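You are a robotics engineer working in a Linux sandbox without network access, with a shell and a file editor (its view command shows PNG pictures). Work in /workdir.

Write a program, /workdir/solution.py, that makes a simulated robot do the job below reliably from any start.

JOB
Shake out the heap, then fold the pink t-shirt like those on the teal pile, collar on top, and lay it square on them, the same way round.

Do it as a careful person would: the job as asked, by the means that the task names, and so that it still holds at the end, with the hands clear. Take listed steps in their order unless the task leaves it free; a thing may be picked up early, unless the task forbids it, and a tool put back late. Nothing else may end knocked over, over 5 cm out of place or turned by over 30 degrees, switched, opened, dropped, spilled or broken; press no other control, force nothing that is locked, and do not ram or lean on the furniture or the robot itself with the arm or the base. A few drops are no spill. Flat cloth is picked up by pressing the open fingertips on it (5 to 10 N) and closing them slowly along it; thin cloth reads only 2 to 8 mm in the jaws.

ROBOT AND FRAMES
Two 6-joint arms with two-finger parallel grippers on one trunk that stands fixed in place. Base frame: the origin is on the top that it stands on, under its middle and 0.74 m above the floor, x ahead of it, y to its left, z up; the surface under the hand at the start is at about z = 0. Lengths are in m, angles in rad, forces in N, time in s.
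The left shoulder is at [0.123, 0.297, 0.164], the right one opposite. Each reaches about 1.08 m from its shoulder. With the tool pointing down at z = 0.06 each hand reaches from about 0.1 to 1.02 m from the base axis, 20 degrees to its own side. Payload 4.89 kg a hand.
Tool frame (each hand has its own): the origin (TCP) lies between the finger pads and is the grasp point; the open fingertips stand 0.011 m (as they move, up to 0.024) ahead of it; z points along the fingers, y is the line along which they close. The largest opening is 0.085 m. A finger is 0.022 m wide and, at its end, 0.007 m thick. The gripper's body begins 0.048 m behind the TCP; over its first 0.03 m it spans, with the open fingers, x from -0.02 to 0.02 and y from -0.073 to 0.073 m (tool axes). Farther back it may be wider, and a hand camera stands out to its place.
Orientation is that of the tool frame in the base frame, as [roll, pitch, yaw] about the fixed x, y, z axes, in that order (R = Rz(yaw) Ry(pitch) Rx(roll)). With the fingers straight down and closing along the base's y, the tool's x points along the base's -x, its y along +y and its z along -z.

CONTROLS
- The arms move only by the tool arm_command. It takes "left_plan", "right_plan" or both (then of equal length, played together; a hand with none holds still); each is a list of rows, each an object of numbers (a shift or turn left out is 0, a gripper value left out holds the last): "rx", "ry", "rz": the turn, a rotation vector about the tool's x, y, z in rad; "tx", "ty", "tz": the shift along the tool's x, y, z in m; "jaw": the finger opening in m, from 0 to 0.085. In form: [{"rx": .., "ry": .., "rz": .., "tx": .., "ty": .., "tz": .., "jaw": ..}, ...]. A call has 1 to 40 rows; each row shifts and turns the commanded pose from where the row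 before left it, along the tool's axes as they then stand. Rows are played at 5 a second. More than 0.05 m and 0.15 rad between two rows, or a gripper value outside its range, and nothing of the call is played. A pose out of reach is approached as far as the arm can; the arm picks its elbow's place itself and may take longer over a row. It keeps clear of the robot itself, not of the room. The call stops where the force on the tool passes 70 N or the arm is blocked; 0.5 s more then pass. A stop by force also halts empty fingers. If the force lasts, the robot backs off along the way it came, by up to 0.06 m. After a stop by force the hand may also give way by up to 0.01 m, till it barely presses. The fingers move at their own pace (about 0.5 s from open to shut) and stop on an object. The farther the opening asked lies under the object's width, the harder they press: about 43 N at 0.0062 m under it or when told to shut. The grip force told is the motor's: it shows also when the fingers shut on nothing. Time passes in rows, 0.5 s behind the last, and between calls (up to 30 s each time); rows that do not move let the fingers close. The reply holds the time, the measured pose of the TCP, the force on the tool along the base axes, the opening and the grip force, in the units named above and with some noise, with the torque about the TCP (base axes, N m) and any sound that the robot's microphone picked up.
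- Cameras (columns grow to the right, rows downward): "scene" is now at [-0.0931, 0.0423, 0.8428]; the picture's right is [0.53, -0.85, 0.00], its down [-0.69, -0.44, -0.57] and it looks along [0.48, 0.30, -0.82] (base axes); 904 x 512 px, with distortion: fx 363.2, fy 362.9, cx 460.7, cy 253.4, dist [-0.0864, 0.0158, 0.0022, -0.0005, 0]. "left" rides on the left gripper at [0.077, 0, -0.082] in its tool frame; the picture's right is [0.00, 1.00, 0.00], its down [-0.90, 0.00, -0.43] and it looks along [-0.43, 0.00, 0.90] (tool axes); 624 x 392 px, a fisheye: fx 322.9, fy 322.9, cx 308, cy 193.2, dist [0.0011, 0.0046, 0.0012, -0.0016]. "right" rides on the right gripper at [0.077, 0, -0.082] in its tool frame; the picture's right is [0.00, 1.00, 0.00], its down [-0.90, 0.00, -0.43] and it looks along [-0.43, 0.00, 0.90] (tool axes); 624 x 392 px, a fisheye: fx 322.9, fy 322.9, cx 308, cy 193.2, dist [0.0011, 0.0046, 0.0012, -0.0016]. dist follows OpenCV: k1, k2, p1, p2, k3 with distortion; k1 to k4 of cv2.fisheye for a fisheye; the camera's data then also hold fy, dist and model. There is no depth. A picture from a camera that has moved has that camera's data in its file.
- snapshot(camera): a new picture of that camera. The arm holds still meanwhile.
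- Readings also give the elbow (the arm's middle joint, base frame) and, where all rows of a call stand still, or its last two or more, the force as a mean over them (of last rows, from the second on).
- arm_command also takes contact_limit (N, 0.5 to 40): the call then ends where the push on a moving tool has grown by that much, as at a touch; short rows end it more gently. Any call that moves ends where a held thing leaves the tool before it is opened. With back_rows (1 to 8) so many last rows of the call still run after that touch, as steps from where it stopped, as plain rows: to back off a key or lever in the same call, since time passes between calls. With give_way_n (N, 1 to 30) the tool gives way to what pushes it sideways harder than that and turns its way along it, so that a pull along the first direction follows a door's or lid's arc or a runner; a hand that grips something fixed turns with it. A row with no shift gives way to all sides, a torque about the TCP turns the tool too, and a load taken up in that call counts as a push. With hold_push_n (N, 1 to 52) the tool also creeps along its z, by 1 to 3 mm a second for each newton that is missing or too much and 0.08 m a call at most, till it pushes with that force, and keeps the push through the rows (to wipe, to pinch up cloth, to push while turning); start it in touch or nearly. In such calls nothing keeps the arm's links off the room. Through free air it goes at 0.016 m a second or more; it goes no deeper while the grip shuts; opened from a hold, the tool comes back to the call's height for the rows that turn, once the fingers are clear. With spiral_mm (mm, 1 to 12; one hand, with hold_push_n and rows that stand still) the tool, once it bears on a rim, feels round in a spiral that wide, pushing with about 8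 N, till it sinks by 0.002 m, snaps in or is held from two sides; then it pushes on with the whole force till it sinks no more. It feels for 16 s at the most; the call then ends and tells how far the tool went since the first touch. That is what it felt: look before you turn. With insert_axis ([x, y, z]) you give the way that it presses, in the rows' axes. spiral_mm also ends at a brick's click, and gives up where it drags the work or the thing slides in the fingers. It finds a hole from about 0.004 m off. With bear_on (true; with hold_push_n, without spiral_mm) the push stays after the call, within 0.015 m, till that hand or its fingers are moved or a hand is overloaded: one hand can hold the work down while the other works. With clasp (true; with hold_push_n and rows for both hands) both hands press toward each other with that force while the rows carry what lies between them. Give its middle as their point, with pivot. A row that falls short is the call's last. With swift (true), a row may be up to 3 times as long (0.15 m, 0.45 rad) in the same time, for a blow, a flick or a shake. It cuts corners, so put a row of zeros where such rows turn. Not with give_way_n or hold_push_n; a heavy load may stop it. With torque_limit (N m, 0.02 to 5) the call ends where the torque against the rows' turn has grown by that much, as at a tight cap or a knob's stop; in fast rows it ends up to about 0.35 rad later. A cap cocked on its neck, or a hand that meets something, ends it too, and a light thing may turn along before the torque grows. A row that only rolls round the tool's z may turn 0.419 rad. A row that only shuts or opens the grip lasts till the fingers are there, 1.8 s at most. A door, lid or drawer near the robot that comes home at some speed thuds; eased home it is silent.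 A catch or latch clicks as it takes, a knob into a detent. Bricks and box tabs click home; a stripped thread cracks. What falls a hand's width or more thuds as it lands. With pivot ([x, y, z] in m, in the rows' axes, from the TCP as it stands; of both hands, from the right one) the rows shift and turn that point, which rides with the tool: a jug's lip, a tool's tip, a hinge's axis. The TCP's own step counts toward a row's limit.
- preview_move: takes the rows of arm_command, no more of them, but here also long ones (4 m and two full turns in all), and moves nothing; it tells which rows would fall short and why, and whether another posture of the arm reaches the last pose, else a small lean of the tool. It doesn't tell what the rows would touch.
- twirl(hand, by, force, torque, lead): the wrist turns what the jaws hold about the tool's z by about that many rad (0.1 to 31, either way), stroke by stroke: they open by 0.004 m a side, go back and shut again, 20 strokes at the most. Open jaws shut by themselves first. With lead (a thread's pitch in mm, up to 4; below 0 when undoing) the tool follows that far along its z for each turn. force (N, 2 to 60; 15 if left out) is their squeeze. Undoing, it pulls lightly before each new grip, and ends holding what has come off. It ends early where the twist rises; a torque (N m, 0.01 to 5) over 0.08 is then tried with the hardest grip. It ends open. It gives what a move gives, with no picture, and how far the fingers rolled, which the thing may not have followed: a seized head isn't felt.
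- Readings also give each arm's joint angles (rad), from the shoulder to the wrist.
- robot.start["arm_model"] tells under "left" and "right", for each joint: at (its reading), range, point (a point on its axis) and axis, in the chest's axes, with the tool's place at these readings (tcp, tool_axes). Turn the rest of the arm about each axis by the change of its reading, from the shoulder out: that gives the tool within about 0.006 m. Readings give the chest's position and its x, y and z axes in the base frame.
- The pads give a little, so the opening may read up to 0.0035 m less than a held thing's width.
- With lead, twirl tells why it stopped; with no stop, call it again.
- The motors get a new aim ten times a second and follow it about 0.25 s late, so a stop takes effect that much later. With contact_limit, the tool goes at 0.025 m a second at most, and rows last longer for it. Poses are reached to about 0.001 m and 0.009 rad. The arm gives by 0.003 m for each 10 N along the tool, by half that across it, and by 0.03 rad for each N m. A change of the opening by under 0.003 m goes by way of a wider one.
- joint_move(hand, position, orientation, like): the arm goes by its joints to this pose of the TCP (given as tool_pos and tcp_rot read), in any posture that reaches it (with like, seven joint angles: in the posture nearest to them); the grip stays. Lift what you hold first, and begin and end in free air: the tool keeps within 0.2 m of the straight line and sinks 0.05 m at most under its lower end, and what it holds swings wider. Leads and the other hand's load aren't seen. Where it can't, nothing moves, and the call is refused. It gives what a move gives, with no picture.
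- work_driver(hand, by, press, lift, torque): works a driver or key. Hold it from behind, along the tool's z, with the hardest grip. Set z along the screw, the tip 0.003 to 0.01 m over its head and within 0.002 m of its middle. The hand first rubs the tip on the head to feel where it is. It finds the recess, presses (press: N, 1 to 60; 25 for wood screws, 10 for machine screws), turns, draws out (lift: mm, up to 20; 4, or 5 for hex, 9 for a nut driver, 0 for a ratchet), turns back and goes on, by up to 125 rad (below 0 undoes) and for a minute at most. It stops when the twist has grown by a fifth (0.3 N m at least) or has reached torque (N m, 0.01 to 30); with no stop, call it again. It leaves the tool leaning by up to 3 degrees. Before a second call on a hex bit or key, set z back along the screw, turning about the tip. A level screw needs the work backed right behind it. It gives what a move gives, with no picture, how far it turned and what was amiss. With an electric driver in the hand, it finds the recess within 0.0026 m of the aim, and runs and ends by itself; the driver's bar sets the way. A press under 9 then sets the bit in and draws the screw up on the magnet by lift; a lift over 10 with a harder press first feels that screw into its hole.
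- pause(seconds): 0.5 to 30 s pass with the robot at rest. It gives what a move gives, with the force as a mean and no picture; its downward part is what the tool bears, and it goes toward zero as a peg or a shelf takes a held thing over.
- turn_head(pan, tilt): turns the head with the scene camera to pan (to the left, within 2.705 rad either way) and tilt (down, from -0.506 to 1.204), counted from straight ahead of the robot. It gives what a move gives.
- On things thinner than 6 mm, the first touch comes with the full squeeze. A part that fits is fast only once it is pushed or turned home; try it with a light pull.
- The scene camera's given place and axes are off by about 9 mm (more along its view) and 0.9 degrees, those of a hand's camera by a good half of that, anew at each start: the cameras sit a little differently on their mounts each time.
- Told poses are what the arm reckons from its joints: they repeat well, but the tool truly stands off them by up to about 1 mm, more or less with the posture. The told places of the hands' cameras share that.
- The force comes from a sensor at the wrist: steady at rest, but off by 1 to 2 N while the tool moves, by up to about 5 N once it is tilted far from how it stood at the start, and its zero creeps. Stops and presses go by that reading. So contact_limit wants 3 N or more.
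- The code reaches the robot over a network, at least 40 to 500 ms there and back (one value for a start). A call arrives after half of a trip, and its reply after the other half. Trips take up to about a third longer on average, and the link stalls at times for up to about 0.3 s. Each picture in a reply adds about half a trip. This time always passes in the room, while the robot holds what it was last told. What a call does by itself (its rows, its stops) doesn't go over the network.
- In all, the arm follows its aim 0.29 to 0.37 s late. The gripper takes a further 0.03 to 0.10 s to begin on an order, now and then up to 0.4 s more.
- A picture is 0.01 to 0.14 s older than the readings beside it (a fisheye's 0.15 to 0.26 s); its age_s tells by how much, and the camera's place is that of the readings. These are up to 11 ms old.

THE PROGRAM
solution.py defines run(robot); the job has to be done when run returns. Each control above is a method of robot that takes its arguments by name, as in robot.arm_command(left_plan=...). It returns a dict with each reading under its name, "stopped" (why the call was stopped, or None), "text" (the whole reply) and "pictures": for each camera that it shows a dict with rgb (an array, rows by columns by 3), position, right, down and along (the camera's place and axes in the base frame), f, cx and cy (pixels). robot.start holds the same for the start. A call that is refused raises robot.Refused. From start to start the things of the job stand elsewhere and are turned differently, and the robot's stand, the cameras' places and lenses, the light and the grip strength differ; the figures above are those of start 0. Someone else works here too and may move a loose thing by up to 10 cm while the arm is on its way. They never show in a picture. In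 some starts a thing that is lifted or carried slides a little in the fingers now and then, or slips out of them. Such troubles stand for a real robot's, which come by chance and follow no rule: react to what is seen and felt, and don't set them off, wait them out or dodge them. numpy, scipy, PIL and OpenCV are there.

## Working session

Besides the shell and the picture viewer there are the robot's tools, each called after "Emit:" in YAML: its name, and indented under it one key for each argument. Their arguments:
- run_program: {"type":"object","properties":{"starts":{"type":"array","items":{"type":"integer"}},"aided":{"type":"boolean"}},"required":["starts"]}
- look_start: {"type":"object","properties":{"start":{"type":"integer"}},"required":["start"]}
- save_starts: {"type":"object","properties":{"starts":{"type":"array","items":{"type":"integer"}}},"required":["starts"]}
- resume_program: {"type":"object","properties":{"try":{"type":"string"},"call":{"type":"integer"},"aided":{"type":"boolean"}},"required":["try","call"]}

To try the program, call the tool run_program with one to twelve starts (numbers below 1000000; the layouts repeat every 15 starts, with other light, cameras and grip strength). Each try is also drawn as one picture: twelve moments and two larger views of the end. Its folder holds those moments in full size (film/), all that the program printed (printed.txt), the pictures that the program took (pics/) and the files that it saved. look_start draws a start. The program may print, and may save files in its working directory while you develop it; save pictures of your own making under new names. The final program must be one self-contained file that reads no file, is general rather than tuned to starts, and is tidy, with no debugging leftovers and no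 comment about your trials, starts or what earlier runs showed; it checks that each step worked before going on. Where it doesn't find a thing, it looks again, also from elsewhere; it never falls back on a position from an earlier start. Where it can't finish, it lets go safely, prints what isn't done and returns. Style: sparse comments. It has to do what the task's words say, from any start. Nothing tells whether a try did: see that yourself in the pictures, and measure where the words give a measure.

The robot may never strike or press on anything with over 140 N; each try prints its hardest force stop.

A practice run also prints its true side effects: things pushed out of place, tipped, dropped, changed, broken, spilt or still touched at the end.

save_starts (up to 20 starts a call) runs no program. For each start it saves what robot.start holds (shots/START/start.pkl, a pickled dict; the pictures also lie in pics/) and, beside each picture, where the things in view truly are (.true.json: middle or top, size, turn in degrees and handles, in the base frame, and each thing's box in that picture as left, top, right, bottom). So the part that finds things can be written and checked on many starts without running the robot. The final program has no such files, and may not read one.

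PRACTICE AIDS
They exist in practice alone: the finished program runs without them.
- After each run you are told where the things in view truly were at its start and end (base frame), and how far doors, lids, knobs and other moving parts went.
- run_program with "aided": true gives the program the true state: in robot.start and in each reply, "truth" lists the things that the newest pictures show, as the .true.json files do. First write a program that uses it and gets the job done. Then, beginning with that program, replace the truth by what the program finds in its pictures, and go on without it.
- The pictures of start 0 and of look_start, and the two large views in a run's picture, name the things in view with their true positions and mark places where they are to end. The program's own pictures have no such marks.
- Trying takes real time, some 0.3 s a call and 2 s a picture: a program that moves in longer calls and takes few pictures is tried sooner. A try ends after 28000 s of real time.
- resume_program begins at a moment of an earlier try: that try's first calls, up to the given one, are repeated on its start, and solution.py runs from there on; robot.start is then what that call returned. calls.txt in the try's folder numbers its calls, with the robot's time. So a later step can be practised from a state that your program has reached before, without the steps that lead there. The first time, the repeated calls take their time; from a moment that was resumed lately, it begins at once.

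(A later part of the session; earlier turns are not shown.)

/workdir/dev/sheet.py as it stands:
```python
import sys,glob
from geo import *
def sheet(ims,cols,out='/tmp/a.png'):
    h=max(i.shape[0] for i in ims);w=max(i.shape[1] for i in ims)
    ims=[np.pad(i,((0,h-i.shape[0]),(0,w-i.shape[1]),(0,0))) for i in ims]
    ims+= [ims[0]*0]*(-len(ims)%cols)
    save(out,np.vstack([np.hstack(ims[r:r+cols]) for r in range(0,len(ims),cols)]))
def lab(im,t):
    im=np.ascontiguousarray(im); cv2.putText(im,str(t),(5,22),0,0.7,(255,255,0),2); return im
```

```bash
cd /workdir/dev/src; cat p2_plan.py p5_hands.py
```

```text
# ---------------------------------------------------------------- planning

# The camera post as balls (x, y, z, radius).
POST = np.array([[0, 0, 0.04, 0.055], [0.02, 0, 0.1, 0.035], [-0.07, 0, 0.1, 0.04], [-0.16, 0, 0.84, 0.11]]
                + [[-0.16 * t, 0, 0.1 + 0.7 * t, 0.028] for t in np.linspace(0, 1, 12)])

# How firmly each number of a hand's state is held to its aim.
FREE = np.array([0.3, 0.3, 0.5, 0.02, 0.05, 0.05])
LOOSE = np.array([2, 2, 2, 0.1, 0.1, 0.1])
CARRY = np.array([1, 1, 10, 0.1, 0.1, 0.1])
TRACK = np.array([100, 100, 100, 0.2, 0.15, 0.15])
NEAR = np.array([100, 100, 100, 0.5, 0.2, 0.3])
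LAND = np.array([30, 30, 100, 0.6, 0.4, 0.4])
CORNER = np.array([100, 100, 100, 0.3, 0.3, 30])
CREASE = np.array([100, 100, 100, 1.5, 0.3, 30])
FIXED = np.full(6, 100.0)

Knot = namedtuple("Knot", "aim firm span floor hang sight")


def knot(aim, firm, span=0.0, floor=-1.0, hang=0.0, sight=(0, 0, 0, 0)):
    """An aim for both hands. They stay span apart, empty ones stay above floor, cloth of length hang dangles from them,
    and sight is (x, y, radius, hand): the circle that the arms are to leave in view of that hand's camera."""
    return Knot(np.array(aim, float), firm + np.zeros((2, 6)), span, floor + np.zeros(2), hang + np.zeros(2),
                np.array(sight, float))


def stacked(knots):
    return Knot(*map(np.array, zip(*knots)))


class Route:
    """A chain of knots. After planning, states holds what the hands are to do at each of them.
    Without a firmness, the first knot is where the hands are now."""

    def __init__(self, start, firm=None, **limits):
        self.given = firm is None
        self.knots = [knot(start, FIXED if self.given else firm, **limits)]
        self.states, self.cost, self.strain, self.caution = None, np.inf, np.inf, 1.0
        self.marks = {"start": 0}

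    def to(self, aim, firm, way=None, mark=None, **limits):
        last, aim = self.knots[-1].aim, np.array(aim, float)
        change = aim - last
        count = int(max(np.linalg.norm(change[:, :3], axis=1).max() / 0.085, abs(change[:, 3:]).max() / 0.4)) + 1
        self.knots += [knot(last + change * k / count, firm if way is None else way, **limits) for k in range(1, count)]
        self.knots.append(knot(aim, firm, **limits))
        self.marks[mark] = len(self.knots) - 1
        return self

    def split(self, k):
        """Adds a knot halfway between knot k and the next."""
        a, b = self.knots[k:k + 2]
        self.knots.insert(k + 1, Knot((a.aim + b.aim) / 2, *map(np.minimum, a[1:], b[1:])))
        self.states = np.insert(self.states, k + 1, self.states[k:k + 2].mean(0), 0)
        self.marks = {mark: n + int(n > k) for mark, n in self.marks.items()}

    def after(self, lead):
        """Puts a planned route that ends where this one starts in front of it."""
        steps = len(lead.states) - 1
        self.marks = {mark: k + steps for mark, k in self.marks.items()} | {"start": 0, "hover": steps}
        self.states, self.cost = np.concatenate([lead.states[:-1], self.states]), self.cost + lead.cost

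    @property
    def end(self):
        return self.knots[-1].aim.copy()


class Planner:
    """Bends routes, as far as their firmness allows, till the arms clear each other and the room."""
    SMOOTH = np.array([1, 1, 1, 0.15, 0.3, 0.3])
    WEIGHT, ALLOWED, COMFORT = 30, 0.008, 0.04

    def __init__(self, arms, table):
        self.arms, self.table = arms, table
        self.random = np.random.default_rng(0)

    def rules(self, states, knots):
        """By how many metres each rule is broken: first those where room to spare is welcome, then the others.
        States are (..., knot, hand, 6)."""
        r, limb, wide, exact, bodies = Arm.RADII, np.arange(len(Arm.RADII)) < Arm.WRIST, [], [], []
        for i, arm in enumerate(self.arms):
            joints, beyond, balls = arm.solve(states[..., i, :])
            bodies.append(balls)
            height, tip = balls[..., 2], states[..., i, :3]
            overhang = 0.04 + 0.3 * np.maximum(height - r - 0.2, 0) + 3 * np.maximum(height - r - 0.5, 0)
            overhang[..., :Arm.ELBOW] = 1
            room = np.where(self.table.walls, -0.03 - 0.025 * limb[:, None], overhang[..., None])
            cloth = tip[..., None, :] - UP * (knots.hang[:, i, None] * np.linspace(0.1, 1, 5))[..., None]
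            cloth_room = np.where(knots.hang[:, i, None] > 0, 0.02, -1) + np.zeros(5)
            sight = knots.sight[:, 2:3] * ((knots.sight[:, 3:] != i) | (np.arange(len(r)) < Arm.ELBOW))
            aside = np.linalg.norm(balls[..., :2] - knots.sight[:, None, :2], axis=-1) - r
            wide += [0.2 * np.maximum(joints - arm.limits[:, 1], arm.limits[:, 0] - joints), beyond,
                     0.03 - gaps(balls[..., Arm.KNUCKLE:, :], r[Arm.KNUCKLE:], balls[..., :9, :], r[:9]).min(-1),
                     0.015 - gaps(balls, r, POST[:, :3], POST[:, 3]).min(-1)[..., Arm.ROOT:],
                     (self.table.past(balls) + r[:, None] - room).max(-1)[..., Arm.ROOT:]]
            exact += [0.01 - gaps(balls[..., Arm.HAND:, :], r[Arm.HAND:], balls[..., 12:18, :], r[12:18]).min(-1),
                      np.delete(r + 0.025 - height, Arm.FINGERS, -1)[..., Arm.ROOT:],
                      (knots.floor[:, i] - tip[..., 2])[..., None],
                      -gaps(cloth, cloth_room, balls[..., :9, :], r[:9]).min(-1),
                      (0.1 * (sight > 0) * (sight * (1.1 - height / 0.7) - aside))[..., 3:]]
        between = gaps(bodies[0], r, bodies[1], r)
        margin, empty = 0.023 + 0.012 * (np.arange(Arm.HAND) < Arm.ELBOW), knots.floor.max(-1, keepdims=True) > 0.1
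        wide += [margin - between[..., :Arm.HAND, :].min(-1), margin - between[..., :Arm.HAND].min(-2)]
        exact += [0.012 - between[..., Arm.HAND:, Arm.HAND:].min(-1),
                  0.12 * empty * (0.06 - between[..., Arm.ELBOW:, :].min(-1))]
        apart = states[..., 0, :3] - states[..., 1, :3]
        off_span = np.stack([np.linalg.norm(apart, axis=-1) - knots.span, apart[..., 2]], -1)
        exact = [np.maximum(np.concatenate(exact, -1), 0), (knots.span > 0)[:, None] * off_span]
        return np.concatenate(wide, -1), np.concatenate(exact, -1)

    def strain(self, states, knots=None):
        """The worst broken rule at each state."""
        wide, exact = self.rules(states, knots or stacked([knot(state, FIXED) for state in states]))
        return np.maximum(wide.max(-1), abs(exact).max(-1))

    def relax(self, knots, chained, rounds, start=None, caution=1.0):
        """Damped Gauss-Newton on all knots; unless chained, each is solved by itself."""
        knots = stacked(knots)
        count, aim, firm = len(knots.aim), knots.aim.reshape(-1, 12), knots.firm.reshape(-1, 12) ** 2
        smooth = np.tile(self.SMOOTH, 2) ** 2 * chained
        links = np.diff(np.eye(count if chained else 1), axis=0)
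        links = links.T @ links
        probes = np.vstack([np.zeros(12), 1e-4 * np.eye(12)])[:, None]

        def residuals(x):
            wide, exact = self.rules(x.reshape(x.shape[:-1] + (2, 6)), knots)
            wide = self.WEIGHT * np.maximum(wide, 0) + caution * np.maximum(wide + self.COMFORT, 0)
            return np.concatenate([wide, self.WEIGHT * exact], -1)

        def costs(x):
            each = (residuals(x) ** 2).sum(-1) + (firm * (x - aim) ** 2).sum(-1)
            each[..., 1:] += (smooth * np.diff(x, axis=-2) ** 2).sum(-1)
            return each

        x = aim.copy() if start is None else start.reshape(-1, 12)
        shares = np.array([1, 0.5, 0.2, 0.06, 0])[:, None, None]
        for _ in range(rounds):
            values = residuals(x + probes)
            slopes = np.moveaxis((values[1:] - values[0]) / 1e-4, 0, 1)
            blocks = slopes @ slopes.transpose(0, 2, 1) + (firm + 0.01)[:, None] * np.eye(12)
            pull = (slopes @ values[0][..., None])[..., 0] + firm * (x - aim)
            if chained:
                matrix = linalg.block_diag(*blocks) + np.kron(links, np.diag(smooth))
                step = np.linalg.solve(matrix, (pull + links @ x * smooth).ravel()).reshape(-1, 12)
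            else:
                step = np.linalg.solve(blocks, pull[..., None])[..., 0]
            size = abs(step * np.tile([3, 3, 3, 1, 1, 1], 2)).max(None if chained else 1, keepdims=True)
            tries = x - shares * step / np.maximum(size / 0.5, 1)
            each = costs(tries)
            best = np.full(count, each.sum(1).argmin()) if chained else each.argmin(0)
            x, cost = tries[best, np.arange(count)], each[best, np.arange(count)]
            if each[-1].sum() - cost.sum() < 1e-3 * cost.sum():
                break
        return x.reshape(-1, 2, 6), cost

    def judge(self, groups):
        """A quick cost for each group of separate knots."""
        knots = [k for group in groups for k in group]
        cost = np.concatenate([self.relax(knots[k:k + 200], False, 10)[1] for k in range(0, len(knots), 200)])
        return np.add.reduceat(cost, np.cumsum([0] + [len(group) for group in groups[:-1]]))

    def settle(self, route):
        """Relaxes a route, with more knots where the way between two breaks a rule. Returns each knot's strain."""
        for last in (False, False, False, True):
            states, cost = self.relax(route.knots, True, 40, route.states, route.caution)
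            route.states, route.cost = states, cost[int(route.given):].sum()
            strain = self.strain(states, stacked(route.knots))
            between = self.strain((states + np.concatenate([states[:1], states[:-1]])) / 2) - 0.004
            for values in (strain, between):
                values[:2] -= max(values[0], 0) * route.given
            if last or strain.max() > self.ALLOWED or between.max() < self.ALLOWED:
                return np.maximum(strain, between)
            for k in np.flatnonzero(between[1:] > self.ALLOWED / 2)[::-1]:
                route.split(k)

    def march(self, route):
        """States found knot by knot, each from the one before, so that no arm jumps through an obstacle."""
        states = [route.states[0]]
        for last, this in zip(route.knots, route.knots[1:]):
            guess = states[-1] + (this.aim - last.aim) / 2
            for aim in ((last.aim + this.aim) / 2, this.aim):
                state = self.relax([this._replace(aim=aim)], False, 4, guess)[0][0]
                guess = state + (this.aim - last.aim) / 2
            states.append(state)
        return np.array(states)

    def plan(self, route, retries=0):
        """Whether the route can be gone. Each retry begins from the best of many postures at the most strained knot."""
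        if not route.given:
            aims = stacked(route.knots).aim
            winding = [arm.winding(aims[:, i]) for i, arm in enumerate(self.arms)]
            for k in route.knots:
                k.aim[:, 3] -= winding
        if route.states is None:
            route.states = stacked(route.knots).aim
            if self.settle(route).max() > self.ALLOWED and route.cost < 20:
                route.states = self.march(route)
        for left in range(retries, -1, -1):
            strain = self.settle(route)
            route.strain, worst, index = strain.max(), strain.argmax(), np.arange(len(strain))
            if route.strain < self.ALLOWED or not left:
                return route.strain < self.ALLOWED
            scatter = self.random.normal(0, [0, 0, 0, 0.35, 0.35, 0.35], (40, 2, 6))
            tries, costs = self.relax([route.knots[worst]] * 40, False, 15, route.knots[worst].aim + scatter)
            window = np.exp(-((index - worst) / 5) ** 2) * (index >= route.given)
            route.states = route.states + window[:, None, None] * (tries[costs.argmin()] - route.states[worst])


# ---------------------------------------------------------------- moving

class Hands:
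    """The robot with its latest readings."""

    def __init__(self, robot):
        self.robot, self.reading = robot, dict(robot.start)
        self.arms = [Arm(robot.start["arm_model"][side], np.array(robot.start["chest position"])) for side in SIDES]
        self.bases = np.array([arm.base[:2] for arm in self.arms])
        self.camera_errors = np.zeros((2, 2))

    def call(self, control, **arguments):
        try:
            reply = getattr(self.robot, control)(**arguments)
        except self.robot.Refused as refusal:
            raise Trouble(f"{control} was refused: {refusal}")
        self.reading.update(reply)
        return reply

    def unwound(self, states):
        states = np.array(states, float)
        states[:, 3] -= [arm.winding(state) for arm, state in zip(self.arms, states)]
        return states

    @property
    def state(self):
        states = []
        for side in SIDES:
            axes = Rotation.from_euler("xyz", self.reading[side + "_tcp_rot"]).as_matrix()
            angles = Rotation.from_matrix(axes * [-1, 1, -1]).as_euler("ZYX") * [1, -1, 1]
            states.append(np.r_[self.reading[side + "_tool_pos"] + TIP * axes[:, 2], angles])
        return self.unwound(states)

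    @property
    def openings(self):
        return np.array([self.reading[side + "_finger_gap"] for side in SIDES])

    @property
    def holding(self):
        return (self.openings > 0.0008) & (self.openings < 0.016)

    def balls(self):
        found = [POST]
        for arm, state, opening in zip(self.arms, self.state, self.openings):
            tcp, axes = tool_pose(state)
            found.append(np.delete(np.c_[arm.solve(state)[2], Arm.RADII], Arm.FINGERS, 0))
            found += [np.r_[tcp + axes @ [0, y * (opening / 2 + 0.005), z], 0.013]
                      for y in (-1, 1) for z in (0.006, -0.004, -0.014, -0.026)]
        return np.vstack(found)

    def picture(self, camera):
        picture = dict(self.call("snapshot", camera=camera)["pictures"][camera])
        if camera in SIDES:
            i = SIDES.index(camera)
            picture["position"] = picture["position"] - np.r_[self.level_axes(i) @ self.camera_errors[i], 0]
        return picture

    def level_axes(self, i):
        return tool_pose(self.state[i])[1][:2, :2]

    def rows(self, states):
        tcp, axes = tool_pose(np.array([self.state, *states]))
        back = np.swapaxes(axes[:-1], -1, -2)
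        shifts = (back @ np.diff(tcp, axis=0)[..., None])[..., 0]
        turns = Rotation.from_matrix((back @ axes[1:]).reshape(-1, 3, 3)).as_rotvec().reshape(-1, 2, 3)
        return [[dict(zip(("tx", "ty", "tz", "rx", "ry", "rz"), map(float, row))) for row in rows]
                for rows in np.swapaxes(np.dstack([shifts, turns]), 0, 1)]

    def within_reach(self, states):
        left, right = self.rows(states[np.unique(np.linspace(1, len(states) - 1, 40).round().astype(int))])
        left[0]["jaw"] = right[0]["jaw"] = 0.03
        try:
            return "short" not in self.robot.preview_move(left_plan=left, right_plan=right)["text"]
        except self.robot.Refused:
            return True

    def move(self, states, jaws=(None, None), step=0.04, **options):
        """Goes through these states; returns True if it ended early at a touch that was asked for."""
        last, fine = self.state, []
        for state in states:
            turn = abs(state - last)[:, 3:].sum(1).max()
            count = int(max((np.linalg.norm((state - last)[:, :3], axis=1).max() + TIP * turn) / step, turn / 0.14)) + 1
            fine += [last + (state - last) * (k + 1) / count for k in range(count)]
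            last = state
        for k in range(0, len(fine), 40):
            plans = self.rows(fine[k:k + 40])
            for plan, jaw in zip(plans, jaws):
                if jaw is not None:
                    plan[0]["jaw"] = jaw
            reply = self.call("arm_command", left_plan=plans[0], right_plan=plans[1], **options)
            if reply["stopped"] and "contact_limit" in options:
                return True
            if reply["stopped"] or np.linalg.norm((self.state - fine[k:k + 40][-1])[:, :3], axis=1).max() > 0.02:
                raise Trouble(f"a move ended early: {reply['stopped'] or 'out of reach'}")
        return False

    def command(self, used, rows, **options):
        return self.call("arm_command", **{side + "_plan": rows for side, u in zip(SIDES, used) if u}, **options)

    def open(self, used, opening):
        self.command(used, [{"jaw": opening}])

    def pinch(self, used, opening, deep):
        """Presses the open fingertips on the cloth and closes them along it; a deep pinch gathers every layer."""
        jaws = np.r_[np.linspace(opening, 0, 9 if deep else 5)[1:], 0, 0]
        closing = [{"jaw": float(jaw), "rz": 0.012 * (-1) ** k} for k, jaw in enumerate(jaws)]
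        self.command(used, [{"jaw": opening}] * (2 + deep) + closing, hold_push_n=10 if deep else 7)
```

```bash
cd /workdir/dev; cat why.py; cat src/z_dev.py; cat src/p3_vision.py
```

```text
import glob,pickle,sys
for f in sorted(glob.glob('/workdir/dev/src/p[0-9]*.py')): exec(compile(open(f).read(),f,'exec'))
np.set_printoptions(precision=3,suppress=True,linewidth=200)
NAMES=[]
for a in 'LR':
    for n,c,o in [('joint',6,0),('beyond',2,0),('ownroot',12,19),('post',26,5),('wall',26,5)]: NAMES+=[f'{a}.{n}{k+o}' for k in range(c)]
NAMES+=[f'armsL{k}' for k in range(24)]+[f'armsR{k}' for k in range(24)]
for a in 'LR':
    for n,c,o in [('ownfore',7,24),('floor',24,5),('tipfloor',1,0),('cloth',5,0),('sight',28,3)]: NAMES+=[f'{a}.{n}{k+o}' for k in range(c)]
NAMES+=[f'handsL{k+24}' for k in range(7)]+[f'roomL{k+12}' for k in range(19)]+['span','level']
def why(planner,route,lim=0.004):
    st=route.states[-len(route.knots):]
    w,e=planner.rules(st,stacked(route.knots)); s=np.concatenate([w,abs(e)],-1)
    assert s.shape[1]==len(NAMES),(s.shape,len(NAMES))
    w,e=planner.rules((st[1:]+st[:-1])/2,stacked([knot(x,FIXED) for x in st[1:]])); m=np.concatenate([w,abs(e)],-1)
    jumps=max(abs(np.diff(arm.solve(st[:, i])[0], axis=0)).max() for i, arm in enumerate(planner.arms))
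    return (f'cost {route.cost:.2f} strain {route.strain:.3f} jump {jumps:.2f} '+' '.join(f'[{k}:{NAMES[s[k].argmax()]}={s[k].max():.3f}]' for k in range(len(s)) if s[k].max()>lim)
      +' '.join(f'[{k}.5:{NAMES[m[k].argmax()]}={m[k].max():.3f}]' for k in range(len(m)) if m[k].max()>lim+0.008)+f' n {len(st)} {route.marks}')
class R:
    class Refused(Exception): pass
    def __init__(s,n): s.start=pickle.load(open(f'/workdir/shots/{n%15}/start.pkl','rb'))
    def preview_move(s,**k): return {'text':'ok'}
def job_of(n,path):
    j=Job(R(n)); d=pickle.load(open(path,'rb')); t=Table.__new__(Table); t.__dict__=d.pop('table'); j.__dict__.update(d); j.table=t; j.planner=Planner(j.hands.arms,t); return j


# ================================================================ development hooks
import time as _time, traceback as _tb, pickle as _pk, functools as _ft
_LOG = open("log.txt", "w", buffering=1)
_S = {"n": 0, "depth": 0, "calls": 0, "job": None}
np.set_printoptions(precision=3, suppress=True, linewidth=200)


def _short(v):
    if isinstance(v, np.ndarray):
        return str(np.round(v * 1.0, 3).tolist()) if v.size <= 12 else f"arr{v.shape}"
    if isinstance(v, (float, np.floating)):
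        return f"{v:.4f}"
    if isinstance(v, (tuple, list)):
        return "(" + ", ".join(_short(x) for x in v[:4]) + (", ...%d" % len(v) if len(v) > 4 else "") + ")"
    if isinstance(v, Patch):
        return f"Patch(area {v.area:.4f} at {np.round(v.centre, 3).tolist()} cut {v.cut:.3f})"
    if isinstance(v, Route):
        return f"Route({len(v.knots)} cost {v.cost:.3f} strain {v.strain:.4f})"
    if isinstance(v, (View, Job, Hands, Planner)) or callable(v) or hasattr(v, "__next__"):
        return "_"
        return "{" + ", ".join(f"{k}: {_short(x)}" for k, x in v.items()) + "}"
    return str(v)


def _log(*a):
    job = _S["job"]
    clock = job.hands.reading.get("clock", 0) if job else 0
    print(f"[{_S['calls']:3d} {clock:6.1f}] " + "  " * _S["depth"] + " ".join(_short(x) for x in a), file=_LOG)


def _trace(owner, name, enter=True):
    f = owner[name] if isinstance(owner, dict) else getattr(owner, name)

    @_ft.wraps(f)
    def g(*a, **k):
        if enter:
            _log(">", name, *[x for x in a if not isinstance(x, (Job, Hands))], *k.items())
        _S["depth"] += 1
        t = _time.process_time()
        try:
            r = f(*a, **k)
        except Trouble as e:
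            _S["depth"] -= 1
            _log("!", name, repr(e))
            raise
        _S["depth"] -= 1
        if r is not None or not enter:
            _log("<", name, r, f"cpu {_time.process_time() - t:.1f}")
        return r
    if isinstance(owner, dict):
        owner[name] = g
    else:
        setattr(owner, name, g)


def _px(view, p):
    n = view.xy.shape[0]
    c = (np.asarray(p)[..., :2] - view.origin) / view.step
    return np.int32(np.round(np.stack([n - 1 - c[..., 1], n - 1 - c[..., 0]], -1)))


def _draw(poly=None, points=None, colour=(255, 255, 0), text=None):
    if "view" not in _S:
        return
    view, im = _S["view"], _S["im"]
    if poly is not None:
        cv2.polylines(im, [_px(view, poly)], True, colour, 1, cv2.LINE_AA)
    for p in ([] if points is None else _px(view, points).reshape(-1, 2)):
        cv2.circle(im, tuple(map(int, p)), 4, colour, 2)
    if text:
        _S["line"] += 1
        cv2.putText(im, text, (4, 16 * _S["line"]), 0, 0.5, (255, 255, 255), 1, cv2.LINE_AA)
    cv2.imwrite(f"v{_S['n']:02d}.png", im[..., ::-1])


def _hook(owner, name):
    def deco(h):
        f = owner[name] if isinstance(owner, dict) else getattr(owner, name)
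        g = _ft.wraps(f)(lambda *a, **k: h(f, *a, **k))
        if isinstance(owner, dict):
            owner[name] = g
        else:
            setattr(owner, name, g)
    return deco


@_hook(Job, "find")
def _(f, self, name, *a, **k):
    patch = f(self, name, *a, **k)
    _S["n"] += 1
    _S["view"], _S["line"] = patch.view, 0
    _S["im"] = np.ascontiguousarray(np.clip(patch.view.rgb, 0, 255).astype(np.uint8)[::-1, ::-1])
    _S["im"][~patch.view.seen[::-1, ::-1]] //= 2
    _draw(text=f"{_S['n']} {name} call {_S['calls']}")
    _log("picture", _S["n"], patch)
    if _S.get("truth"):
        _pk.dump(_S["truth"], open(f"truth{_S['n']:02d}.pkl", "wb"))
    return patch


@_hook(Job, "look")
def _(f, self, *a, **k):
    view = f(self, *a, **k)
    _pk.dump((_S["camera"], self.hands.balls(), a, k), open(f"look{_S['calls']:03d}.pkl", "wb"))
    return view


@_hook(Hands, "picture")
def _(f, self, camera):
    _S["camera"] = f(self, camera)
    _S["truth"] = self.reading.get("truth")
    return _S["camera"]


@_hook(Job, "take")
def _(f, self, route, used, *a, **k):
    _draw(points=route.states[route.marks["pinch"]][used], colour=(0, 255, 0))
    _pk.dump((route.states, route.marks), open(f"route{_S['n']:02d}.pkl", "wb"))
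    return f(self, route, used, *a, **k)


@_hook(globals(), "shirt_pose")
def _(f, cloth, folded=(), *a, **k):
    r = f(cloth, folded, *a, **k)
    if r[1] < 3:
        _draw(place(r[0], SHIRT))
    _draw(text=f"misfit {r[1]:.2f} folded {list(folded)}")
    return r


@_hook(globals(), "pile_pose")
def _(f, *a, **k):
    r = f(*a, **k)
    _draw(place(r[0], FOLDED))
    return r


@_hook(Hands, "call")
def _(f, self, control, **k):
    _S["calls"] += 1
    r = f(self, control, **k)
    if control == "arm_command":
        opts = {n: v for n, v in k.items() if not n.endswith("_plan")}
        _log("cmd", len(k.get("left_plan") or k.get("right_plan")), opts, "stop", r["stopped"], "gap", self.openings * 1000,
             "F", np.round(r["left_force"]), np.round(r["right_force"]), "at", np.round(self.state, 2))
        if "short" in r["text"]:
            _log("text", r["text"][:400].replace("\n", " "))
    return r


@_hook(Hands, "within_reach")
def _(f, self, states):
    _S["calls"] += 1
    r = f(self, states)
    if not r:
        left, right = self.rows(states[np.unique(np.linspace(1, len(states) - 1, 40).round().astype(int))])
        _S["calls"] += 1
        left[0]["jaw"] = right[0]["jaw"] = 0.03
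        _log("preview says short", self.robot.preview_move(left_plan=left, right_plan=right)["text"][:500].replace("\n", " "))
        _pk.dump(states, open(f"short{_S['calls']:03d}.pkl", "wb"))
    return r


@_hook(Planner, "plan")
def _(f, self, route, *a):
    r = f(self, route, *a)
    if not r:
        _S["failed"] = _S.get("failed", 0) + 1
    return r


@_hook(Job, "choose")
def _(f, self, routes, purpose, *a, **k):
    _S["failed"], t = 0, _time.process_time()
    try:
        r = f(self, routes, purpose, *a, **k)
        _log("chose", purpose, r, "failed", _S["failed"], f"cpu {_time.process_time() - t:.1f}")
        return r
    except NoWay:
        _log("no way", purpose, "failed", _S["failed"], f"cpu {_time.process_time() - t:.1f}")
        raise


@_hook(Job, "calibrate")
def _(f, self, *a):
    f(self, *a)
    _log("camera errors", self.hands.camera_errors * 1000)


@_hook(Job, "__init__")
def _(f, self, robot):
    f(self, robot)
    _S["job"] = self


@_hook(Job, "step")
def _(f, self):
    _pk.dump({k: v for k, v in self.__dict__.items() if k not in ("hands", "planner", "table")} | {"table": self.table.__dict__},
             open(f"job{_S['calls']:03d}.pkl", "wb"))
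    return f(self)


for _name in "survey calibrate find_spots step lift_pair lift_corners lift_one lift_two lift_hem spread stretch shake put_down fold_side stack unstack recover take".split():
    if hasattr(Job, _name):
        _trace(Job, _name)
for _name in "still_there glimpse folding_costs".split():
    if hasattr(Job, _name):
        _trace(Job, _name, False)
for _name in "shirt_pose pile_pose untidiness shows_print hem_poses hem_shortfall folded_straight".split():
    if _name in globals():
        _trace(globals(), _name, False)
_run = run


VARIANTS, FLIP_FIRST = {}, False


@_hook(Job, "lift_pair")
def _(f, self, cloth, corners, depth, turn_over):
    return f(self, cloth, corners, depth, turn_over != (FLIP_FIRST and self.lifts == 0))



def run(robot):
    import os
    try:
        if VARIANTS:
            n = int(os.getcwd().split("start")[-1])
            globals().update(VARIANTS.get(n, {}))
            _log("layout", n, str(VARIANTS.get(n)), os.getcwd())
        _run(robot)
    except Exception:
        _tb.print_exc(file=_LOG)
        print(_tb.format_exc()[-600:])


def _restore(robot, table):
    """table: list of (run, call); picks the one whose clock matches this resume."""
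    import re, glob
    def clock(run, call):
        return float(open(f"/workdir/runs/{run}/calls.txt").read().splitlines()[call - 1].split()[1])
    k = int(np.argmin([abs(clock(*e[:2]) - robot.start["clock"]) for e in table]))
    run, call = table[k][:2]
    first = _pk.load(open(f"/workdir/shots/{int(run.split('start')[1]) % 15}/start.pkl", "rb"))
    for key in ("arm_model", "chest position"):
        if key not in robot.start:
            robot.start[key] = first[key]
    job = Job(robot)
    path = [f for f in sorted(glob.glob(f"/workdir/runs/{run}/job*.pkl")) if int(f[-7:-4]) <= call][-1]
    d = _pk.load(open(path, "rb"))
    job.table = Table.__new__(Table)
    job.table.__dict__ = d.pop("table")
    job.__dict__.update(d)
    job.planner = Planner(job.hands.arms, job.table)
    _S["calls"] = call
    _log("restored", run, call, path)
    return job, k
# ---------------------------------------------------------------- pictures

def project(camera, points):
    d = np.asarray(points, float) - camera["position"]
    x, y, z = (d @ np.asarray(camera[axis]) for axis in ("right", "down", "along"))
    k = camera["dist"]
    if camera["model"] == "fisheye":
        r = np.hypot(x, y) + 1e-12
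        t = np.arctan2(r, z)
        scale = t * np.polyval([k[3], k[2], k[1], k[0], 1], t * t) / r
        u, v, valid = x * scale, y * scale, t < 1.1
    else:
        a, b = x / np.maximum(z, 1e-3), y / np.maximum(z, 1e-3)
        r2 = a * a + b * b
        scale = np.polyval([k[4], k[1], k[0], 1], r2)
        u = a * scale + 2 * k[2] * a * b + k[3] * (r2 + 2 * a * a)
        v = b * scale + 2 * k[3] * a * b + k[2] * (r2 + 2 * b * b)
        valid = (z > 0.02) & (r2 < 2.6)
    pixels = np.stack([camera["f"] * u + camera["cx"], camera["fy"] * v + camera["cy"]], -1)
    return np.where(valid[..., None], pixels, -1e4)


class View:
    """A picture redrawn from above on the plane at height z. Rows run along x and columns along y."""

    def __init__(self, camera, balls, centre, half, step=0.0015, z=0.005):
        self.step, self.origin = step, np.asarray(centre, float)[:2] - half
        cells = np.arange(int(2 * half / step))
        self.xy = self.origin + step * np.stack(np.meshgrid(cells, cells, indexing="ij"), -1)
        pixels = project(camera, np.dstack([self.xy, np.full(self.xy.shape[:2], z)])).astype(np.float32)
        clear = np.full(camera["rgb"].shape[:2], 255, np.uint8)
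        ring = toward(np.linspace(0, 2 * np.pi, 16))
        for *ball, radius in balls:
            ray = np.array(ball) - camera["position"]
            if np.linalg.norm(ray) > 1.5 * radius:
                a = unit(np.cross(ray, camera["right"]))
                rim = project(camera, ball + 1.1 * radius * ring @ [a, unit(np.cross(ray, a))])
                if (rim[:, 0] > -1e4).sum() > 2:
                    cv2.fillConvexPoly(clear, cv2.convexHull(rim[rim[:, 0] > -1e4].astype(np.int32)), 0)
        self.rgb = cv2.remap(np.ascontiguousarray(camera["rgb"]), pixels, None, cv2.INTER_CUBIC).astype(np.float32)
        self.seen = cv2.remap(clear, pixels, None, cv2.INTER_LINEAR) == 255
        smooth = cv2.GaussianBlur(self.rgb, (0, 0), 0.8)
        self.hue, self.saturation, self.value = np.moveaxis(cv2.cvtColor(smooth / 255, cv2.COLOR_RGB2HSV), -1, 0)

    def at(self, image, points):
        cells = np.moveaxis((np.asarray(points) - self.origin) / self.step, -1, 0)
        return ndimage.map_coordinates(image.astype(np.float32), cells, order=1, mode="nearest")

    def pink(self):
        return (((self.hue > 300) | (self.hue < 8)) & (self.saturation > 0.2) & (self.value > 0.1)) & self.seen

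    def teal(self):
        return (abs(self.hue - 178) < 38) & (self.saturation > 0.15) & self.seen


class Table:
    """The table top as a rectangle, and which of its edges stand against a wall."""

    def __init__(self, views):
        view = views[0]
        seen = np.sum([v.seen for v in views], 0)

        def mean(images):
            return np.sum([image * v.seen for image, v in zip(images, views)], 0) / np.maximum(seen, 1)

        teal = mean([v.teal() for v in views])
        hue, saturation = mean([v.hue for v in views]), mean([v.saturation for v in views])
        near = (seen > 0) & (np.linalg.norm(view.xy - [0.15, 0], axis=-1) < 0.25) & (abs(hue - 35) < 20)
        if near.sum() < 50:
            raise Trouble("the table isn't in view")
        redder, paler = np.median(hue[near]) - hue, np.median(saturation[near]) - saturation
        unlike = np.hypot(np.maximum(redder / 3.6, -redder / 40), np.maximum(paler / 0.15, -paler / 0.35))
        likeness = np.clip(2.4 - 2.4 * unlike, -2, 1) * (seen > 0)
        likeness[mean([v.pink() for v in views]) + teal > 0.2] = 0
        labels = ndimage.label(teal > 0.6)[0]
        panel = (teal > 0.6) & (np.bincount(labels.ravel())[labels] * view.step ** 2 > 0.08)
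        radius, bearing = np.linalg.norm(view.xy, axis=-1), np.degrees(heading(view.xy)).astype(int) % 360
        nearest = np.full(360, np.inf)
        np.minimum.at(nearest, bearing[panel], radius[panel])
        likeness[radius >= nearest[bearing]] = -2
        line = np.arange(-1.2, 1.2, 0.01)
        grid = np.stack(np.meshgrid(line, line, indexing="ij"), -1)
        zero, best = len(line) // 2, -np.inf
        for turn in np.radians(np.arange(-45, 45, 1.0)):
            turned = view.at(likeness, place(np.array([0, 0, turn]), grid))
            spans = [slice(zero - 5, zero + 30), slice(zero - 30, zero + 30)]
            for axis in (0, 1, 0, 1, 0, 1):
                sums = np.cumsum(turned[:, spans[1]].sum(1) if axis == 0 else turned[spans[0]].sum(0))
                spans[axis] = slice(np.argmin(sums[:zero]) + 1, zero + np.argmax(sums[zero:]) + 1)
            if turned[tuple(spans)].sum() > best:
                best, self.pose = turned[tuple(spans)].sum(), np.array([0, 0, turn])
                self.extent = np.array([[line[s.start] - 0.005, line[s.stop - 1] + 0.005] for s in spans])
        self.normals = toward(self.pose[2] + np.pi * np.array([1, 0, 1.5, 0.5]))
        self.offsets = self.extent.ravel() * [-1, 1, -1, 1]
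        past = self.past(view.xy)
        strips = [(past[..., k] > 0.02) & (past[..., k] < 0.09) & (np.delete(past, k, -1).max(-1) < 0) & (seen > 0)
                  for k in range(4)]
        self.walls = np.array([strip.sum() < 20 or teal[strip].mean() > 0.4 for strip in strips])

    def past(self, points):
        """How far points lie beyond each edge."""
        return points[..., :2] @ self.normals.T - self.offsets
```

View /workdir/runs/027_start72/film/02_52s.png

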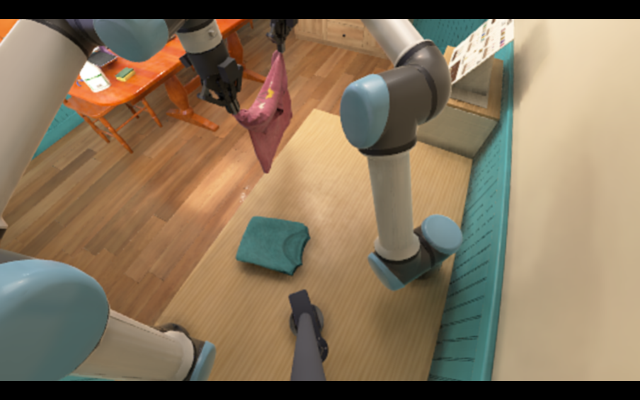

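```bash
cd /workdir/runs; cat 02[0-7]*/log.txt 01[6-9]*/log.txt | grep -o "gap \[[0-9.]*, [0-9.]*\]" | grep -o "[0-9]*\.[0-9]" | awk '$1<2.6' | sort -n | uniq -c; grep -h -E "gap \[(0\.[0-9]|1\.[0-3]), |gap \[[0-9.]*, (0\.[0-9]|1\.[0-3])\]" 02[0-7]*/log.txt | grep -v hold_push | cut -c1-230 | head -60
```

```text
     41 0.0
      1 0.7
      4 0.8
      1 0.9
      4 1.1
     10 1.2
     10 1.5
     24 1.6
     37 1.7
      7 1.8
     37 1.9
    183 2.0
     37 2.1
     32 2.2
    223 2.3
     82 2.4
     57 2.5
[143  285.3]           cmd 10 {contact_limit: 3.0000} stop stopped in row 10 (left hand): the held thing left the tool; the commanded pose is now the measured one gap [0.0, 3.9] F [0.0, -0.0, -1.0] [-0.0, 0.0, -1.0] at [[0.64, 0.2
[145  290.6]     cmd 18 {} stop None gap [0.0, 3.9] F [-1.0, 0.0, -0.0] [0.0, -1.0, 0.0] at [[0.61, 0.25, 0.42, -0.52, 0.23, 0.21], [0.53, 0.21, 0.02, 2.49, -0.03, 0.01]]
[146  291.7]     cmd 1 {} stop None gap [0.0, 30.0] F [-0.0, 0.0, 0.0] [0.0, -1.0, 0.0] at [[0.61, 0.25, 0.42, -0.52, 0.23, 0.21], [0.53, 0.21, 0.02, 2.49, -0.02, 0.01]]
[147  293.3]     cmd 4 {} stop None gap [0.0, 30.0] F [-0.0, 1.0, -0.0] [0.0, -0.0, -1.0] at [[0.62, 0.24, 0.42, -0.43, 0.24, 0.23], [0.54, 0.23, 0.14, 2.5, -0.09, -0.0]]
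[149  297.2]   cmd 12 {} stop None gap [0.0, 85.1] F [1.0, 0.0, -0.0] [0.0, -1.0, 0.0] at [[0.59, 0.24, 0.42, -0.32, 0.08, 0.03], [0.34, 0.08, 0.48, 3.08, -0.25, 0.0]]
[ 16    0.0] cmd 3 {} stop None gap [85.3, 0.0] F [1.0, 1.0, -1.0] [0.0, -0.0, -0.0] at [[0.36, 0.17, 0.4, -1.57, 0.9, 0.01], [0.36, -0.08, 0.36, 1.57, -0.0, 0.0]]
[ 20    0.0] cmd 14 {} stop None gap [85.3, 0.0] F [1.0, 1.0, -1.0] [-0.0, 0.0, -0.0] at [[0.36, 0.17, 0.4, -1.57, 0.9, 0.01], [0.36, -0.08, 0.36, 0.0, -0.0, -0.0]]
[ 27   39.3]         cmd 26 {} stop None gap [1.2, 4.1] F [-0.0, 0.0, -1.0] [0.0, 1.0, -0.0] at [[0.14, 0.1, 0.41, 0.42, -0.01, 0.06], [0.22, -0.08, 0.42, 0.41, 0.01, 0.0]]
[ 28   44.8]           cmd 20 {contact_limit: 3.0000} stop stopped in row 16 (left hand): the force on the tool changed by as much as was asked; the commanded pose now lies on the row's line, as far along as the tool got gap [1.2,
[ 29   45.7]           cmd 1 {} stop None gap [1.2, 4.1] F [0.0, -1.0, -1.0] [-1.0, 1.0, -0.0] at [[0.1, 0.2, 0.42, 0.42, -0.01, 0.08], [0.26, -0.18, 0.42, 0.42, 0.01, 0.0]]
[ 30   48.6]           cmd 10 {swift: True} stop None gap [1.2, 4.1] F [1.0, -1.0, -1.0] [-1.0, 1.0, -0.0] at [[0.1, 0.2, 0.42, 0.42, -0.0, 0.08], [0.26, -0.18, 0.42, 0.41, 0.01, 0.0]]
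[ 32   50.8]           cmd 1 {} stop None gap [1.2, 4.1] F [-0.0, -1.0, -1.0] [-1.0, 2.0, 0.0] at [[0.12, 0.2, 0.42, 0.42, -0.01, 0.06], [0.28, -0.18, 0.42, 0.41, 0.01, 0.0]]
[ 34   59.0]           cmd 24 {} stop None gap [1.2, 4.1] F [0.0, -0.0, 0.0] [-1.0, 1.0, 0.0] at [[0.49, 0.36, 0.02, 0.42, -0.0, 0.01], [0.65, -0.02, 0.02, 0.41, 0.23, -0.08]]
[ 27   46.3]         cmd 23 {} stop stopped in row 12 (right hand): the held thing left the tool; the commanded pose is now the measured one gap [3.2, 0.0] F [0.0, -0.0, -4.0] [1.0, -0.0, -0.0] at [[0.48, -0.41, 0.26, -2.21, 0.22,
[ 29   51.0]     cmd 12 {} stop None gap [3.2, 0.0] F [0.0, 0.0, -2.0] [-1.0, -0.0, 0.0] at [[0.45, 0.01, 0.44, -1.93, 0.22, 0.38], [0.64, -0.55, 0.26, 0.91, -0.07, -0.05]]
[ 31   59.7]     cmd 24 {} stop None gap [3.2, 0.0] F [0.0, -0.0, -1.0] [-0.0, 0.0, 0.0] at [[0.46, -0.42, 0.02, -1.92, 0.22, 0.38], [0.64, -0.55, 0.27, 0.91, -0.07, -0.05]]
[ 32   61.0]     cmd 1 {} stop None gap [30.0, 0.0] F [-1.0, -0.0, -1.0] [-0.0, -0.0, 0.0] at [[0.46, -0.42, 0.02, -1.92, 0.22, 0.38], [0.64, -0.55, 0.27, 0.91, -0.07, -0.05]]
[ 33   62.9]     cmd 4 {} stop None gap [30.4, 0.0] F [-0.0, -0.0, -2.0] [-0.0, -0.0, 1.0] at [[0.46, -0.43, 0.14, -1.92, 0.22, 0.38], [0.64, -0.55, 0.27, 0.91, -0.07, -0.05]]
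[ 28   60.6]             cmd 19 {contact_limit: 3.0000} stop stopped in row 16 (left hand): the force on the tool changed by as much as was asked; the commanded pose now lies on the row's line, as far along as the tool got gap [3.
[ 29   62.8]             cmd 1 {} stop None gap [3.0, 1.1] F [1.0, -0.0, -1.0] [-0.0, 2.0, -1.0] at [[0.55, -0.01, 0.42, -2.32, 0.04, 0.19], [0.85, -0.31, 0.42, 0.8, 0.23, -0.18]]
[ 30   66.0]             cmd 10 {swift: True} stop None gap [3.0, 1.1] F [1.0, -1.0, -0.0] [0.0, 2.0, -1.0] at [[0.55, -0.01, 0.42, -2.33, 0.04, 0.18], [0.85, -0.31, 0.42, 0.8, 0.23, -0.18]]
[ 32   68.7]             cmd 1 {} stop None gap [2.2, 1.1] F [1.0, -1.0, -1.0] [-0.0, 1.0, -0.0] at [[0.55, -0.01, 0.42, -2.32, 0.03, 0.11], [0.85, -0.31, 0.42, 0.81, 0.2, -0.17]]
[ 34   77.6]             cmd 24 {} stop None gap [2.2, 0.0] F [0.0, -0.0, 0.0] [-0.0, -0.0, 1.0] at [[0.27, -0.3, 0.02, -2.33, 0.2, -0.1], [0.56, -0.6, 0.02, 0.79, -0.14, -0.03]]
[ 27   45.8]           cmd 27 {} stop None gap [3.6, 0.8] F [1.0, -0.0, 0.0] [-0.0, -0.0, -1.0] at [[0.61, -0.03, 0.42, -2.34, 0.03, 0.08], [0.75, -0.17, 0.42, -2.33, -0.13, 0.1]]
[ 29   49.6]     cmd 6 {} stop None gap [3.6, 0.8] F [2.0, -0.0, 0.0] [-0.0, 0.0, -1.0] at [[0.45, 0.02, 0.44, -2.44, 0.03, 0.08], [0.75, -0.17, 0.42, -2.33, -0.16, 0.1]]
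[ 31   57.5]     cmd 24 {} stop stopped in row 24 (left hand): the held thing left the tool; the commanded pose is now the measured one gap [0.0, 0.8] F [1.0, -0.0, -0.0] [-0.0, 0.0, -1.0] at [[0.45, -0.37, 0.04, -2.45, 0.05, 0.14
```

```bash
cd /workdir/dev; python zoom.py 380 4 027_start57:4,5,6,7,8,9,10,11,12,13; grep -E "shirt_pose|shortfall|shows_print|chose l[ia]|> (lift|spread)" ../runs/027_start57/log.txt | cut -c1-200 | head -70
```

```text
[ 19   26.7]   < shirt_pose ([0.584, -0.53, 6.06], 12.2303) cpu 0.2
[ 19   26.7]   > spread Patch(area 0.0284 at [0.456, -0.505] cut 0.000) [0.584, -0.53, 6.06] 12.2303
[ 19   26.7]     > lift_corners Patch(area 0.0284 at [0.456, -0.505] cut 0.000) [0.584, -0.53, 6.06] 12.2303
[ 19   26.7]       < shows_print False cpu 0.0
[ 19   26.7]       > lift_pair Patch(area 0.0284 at [0.456, -0.505] cut 0.000) [[0.567, -0.554], [0.36, -0.434]] 0.0180 True
[ 19   26.7]         > lift_two Patch(area 0.0284 at [0.456, -0.505] cut 0.000) [[0.552, -0.544], [0.369, -0.45]] 0.4200 0.3800 _
[ 21   26.7]           chose lift the shirt with both hands ((-1, [0.422, -0.395, 3.927, -1.0]), Route(27 cost 0.476 strain 0.0003)) failed 0 cpu 0.6
[ 34   64.1]             chose lay the shirt down ([0.396, -0.369, 3.927, -1.0], Route(12 cost 0.120 strain 0.0000)) failed 0 cpu 0.1
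[ 67  115.5]   < shirt_pose ([0.614, -0.427, 5.462], 2.9062) cpu 0.1
[ 67  115.5]   > spread Patch(area 0.0944 at [0.497, -0.294] cut 0.000) [0.614, -0.427, 5.462] 2.9062
[ 67  115.5]     > lift_hem Patch(area 0.0944 at [0.497, -0.294] cut 0.000) [[0.707, -0.292], [0.488, -0.086]]
[ 67  115.5]       > lift_two Patch(area 0.0944 at [0.497, -0.294] cut 0.000) [[0.681, -0.295], [0.489, -0.112]] 0.2680 0.4350 _ (exact, True)
[ 69  115.5]         chose lift the shirt with both hands ((-1, [0.573, -0.089, 7.069, 1.0]), Route(25 cost 0.365 strain 0.0029)) failed 0 cpu 0.3
[ 79  137.4]           chose lay the shirt down ([0.573, -0.089, 7.069, 1.0], Route(13 cost 0.181 strain 0.0012)) failed 0 cpu 0.1
[ 88  155.3]   < shirt_pose ([0.282, -0.379, 3.911], 1.2582) cpu 0.1
[ 88  155.3]   > spread Patch(area 0.1258 at [0.449, -0.225] cut 0.000) [0.282, -0.379, 3.911] 1.2582
[ 88  155.3]     < shows_print True cpu 0.0
[ 88  155.3]     < hem_shortfall 0.0031 cpu 0.0
[ 88  155.3]     > lift_hem Patch(area 0.1258 at [0.449, -0.225] cut 0.000) [[0.687, -0.182], [0.49, 0.022]]
[ 88  155.3]       > lift_two Patch(area 0.1258 at [0.449, -0.225] cut 0.000) [[0.661, -0.182], [0.489, -0.004]] 0.2680 0.4350 _ (exact, True)
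[ 90  155.3]         chose lift the shirt with both hands ((-1, [0.573, -0.089, 7.069, 1.0]), Route(26 cost 0.373 strain 0.0035)) failed 0 cpu 0.4
[102  182.8]           chose lay the shirt down ([0.573, -0.089, 7.069, 1.0], Route(13 cost 0.167 strain 0.0004)) failed 0 cpu 0.1
[111  200.7]   < shirt_pose ([0.276, -0.372, 3.888], 1.2196) cpu 0.1
[111  200.7]   > spread Patch(area 0.1236 at [0.446, -0.226] cut 0.000) [0.276, -0.372, 3.888] 1.2196
[111  200.7]     < shows_print True cpu 0.0
[111  200.7]     < hem_shortfall 0.0015 cpu 0.0
[111  200.7]     > lift_hem Patch(area 0.1236 at [0.446, -0.226] cut 0.000) [[0.675, -0.179], [0.495, 0.023]]
[111  200.7]       > lift_two Patch(area 0.1236 at [0.446, -0.226] cut 0.000) [[0.649, -0.174], [0.496, -0.003]] 0.2680 0.4350 _ (exact, True)
[113  200.7]         chose lift the shirt with both hands ((-1, [0.573, -0.089, 7.069, 1.0]), Route(26 cost 0.367 strain 0.0011)) failed 0 cpu 0.3
[123  221.9]           chose lay the shirt down ([0.573, -0.089, 7.069, 1.0], Route(13 cost 0.168 strain 0.0012)) failed 0 cpu 0.1
[132  240.0]   < shirt_pose ([0.289, -0.387, 3.96], 1.1772) cpu 0.1
[132  240.0]   > spread Patch(area 0.1237 at [0.446, -0.229] cut 0.000) [0.289, -0.387, 3.96] 1.1772
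[132  240.0]     < shows_print True cpu 0.0
[132  240.0]     < hem_shortfall 0.0017 cpu 0.0
[132  240.0]     > lift_corners Patch(area 0.1237 at [0.446, -0.229] cut 0.000) [0.289, -0.387, 3.96] 1.1772
[132  240.0]       < shows_print True cpu 0.0
[132  240.0]       > lift_pair Patch(area 0.1237 at [0.446, -0.229] cut 0.000) [[0.493, -0.448], [0.241, -0.209]] 0.0180 False
[132  240.0]         > lift_two Patch(area 0.1237 at [0.446, -0.229] cut 0.000) [[0.486, -0.431], [0.259, -0.21]] 0.4200 0.3800 _
[134  240.0]           chose lift the shirt with both hands ((-1, [0.422, -0.395, 3.927, -1.0]), Route(24 cost 0.292 strain 0.0007)) failed 0 cpu 0.4
[144  260.6]             chose lay the shirt down ([0.37, -0.343, 3.927, -1.0], Route(12 cost 0.124 strain 0.0000)) failed 0 cpu 0.1
[153  279.7]   < shirt_pose ([0.625, -0.115, 0.652], 2.4089) cpu 0.1
[153  279.7]   > spread Patch(area 0.1130 at [0.471, -0.234] cut 0.014) [0.625, -0.115, 0.652] 2.4089
[153  279.7]     > lift_hem Patch(area 0.1130 at [0.471, -0.234] cut 0.014) [[0.7, -0.21], [0.495, 0.0]]
[153  279.7]       > lift_two Patch(area 0.1130 at [0.471, -0.234] cut 0.014) [[0.674, -0.212], [0.492, -0.026]] 0.2680 0.4350 _ (exact, True)
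[155  279.7]         chose lift the shirt with both hands ((-1, [0.573, -0.089, 7.069, 1.0]), Route(26 cost 0.381 strain 0.0030)) failed 0 cpu 0.3
[165  301.7]           chose lay the shirt down ([0.573, -0.089, 7.069, 1.0], Route(13 cost 0.170 strain 0.0034)) failed 0 cpu 0.1
[174  319.7]   < shirt_pose ([0.273, -0.376, 3.929], 1.1050) cpu 0.1
[174  319.7]   > spread Patch(area 0.1274 at [0.434, -0.222] cut 0.000) [0.273, -0.376, 3.929] 1.1050
[174  319.7]     < shows_print True cpu 0.0
[174  319.7]     < hem_shortfall 0.0025 cpu 0.0
[174  319.7]     > lift_hem Patch(area 0.1274 at [0.434, -0.222] cut 0.000) [[0.678, -0.173], [0.483, 0.029]]
[174  319.7]       > lift_two Patch(area 0.1274 at [0.434, -0.222] cut 0.000) [[0.652, -0.175], [0.483, 0.003]] 0.2680 0.4350 _ (exact, True)
[176  319.7]         chose lift the shirt with both hands ((-1, [0.573, -0.089, 7.069, 1.0]), Route(26 cost 0.375 strain 0.0043)) failed 0 cpu 0.3
[186  340.7]           chose lay the shirt down ([0.573, -0.089, 7.069, 1.0], Route(13 cost 0.167 strain 0.0006)) failed 0 cpu 0.1
[195  358.6]   < shirt_pose ([0.272, -0.377, 3.898], 1.1278) cpu 0.1
[195  358.6]   > spread Patch(area 0.1208 at [0.445, -0.232] cut 0.000) [0.272, -0.377, 3.898] 1.1278
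[195  358.6]     < shows_print True cpu 0.0
[195  358.6]     < hem_shortfall 0.0009 cpu 0.0
[195  358.6]     > lift_hem Patch(area 0.1208 at [0.445, -0.232] cut 0.000) [[0.678, -0.175], [0.492, 0.016]]
[195  358.6]       > lift_two Patch(area 0.1208 at [0.445, -0.232] cut 0.000) [[0.652, -0.174], [0.491, -0.01]] 0.2680 0.4350 _ (exact, True)
[197  358.6]         chose lift the shirt with both hands ((-1, [0.573, -0.089, 7.069, 1.0]), Route(26 cost 0.364 strain 0.0046)) failed 0 cpu 0.5
[207  380.1]           chose lay the shirt down ([0.573, -0.089, 7.069, 1.0], Route(13 cost 0.169 strain 0.0011)) failed 0 cpu 0.1
[216  398.0]   < shirt_pose ([0.589, -0.062, 0.885], 1.1771) cpu 0.1
[216  398.0]   > spread Patch(area 0.1171 at [0.443, -0.231] cut 0.000) [0.589, -0.062, 0.885] 1.1771
[216  398.0]     < shows_print False cpu 0.0
[216  398.0]     > lift_corners Patch(area 0.1171 at [0.443, -0.231] cut 0.000) [0.589, -0.062, 0.885] 1.1771
[216  398.0]       < shows_print True cpu 0.0
[216  398.0]       > lift_pair Patch(area 0.1171 at [0.443, -0.231] cut 0.000) [[0.421, -0.044], [0.646, -0.203]] 0.0180 False
[216  398.0]         > lift_two Patch(area 0.1171 at [0.443, -0.231] cut 0.000) [[0.433, -0.058], [0.632, -0.193]] 0.4200 0.3800 _
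[218  398.0]           chose lift the shirt with both hands ((-1, [0.31, -0.271, 2.749, -1.0]), Route(32 cost 0.671 strain 0.0001)) failed 0 cpu 0.8
```

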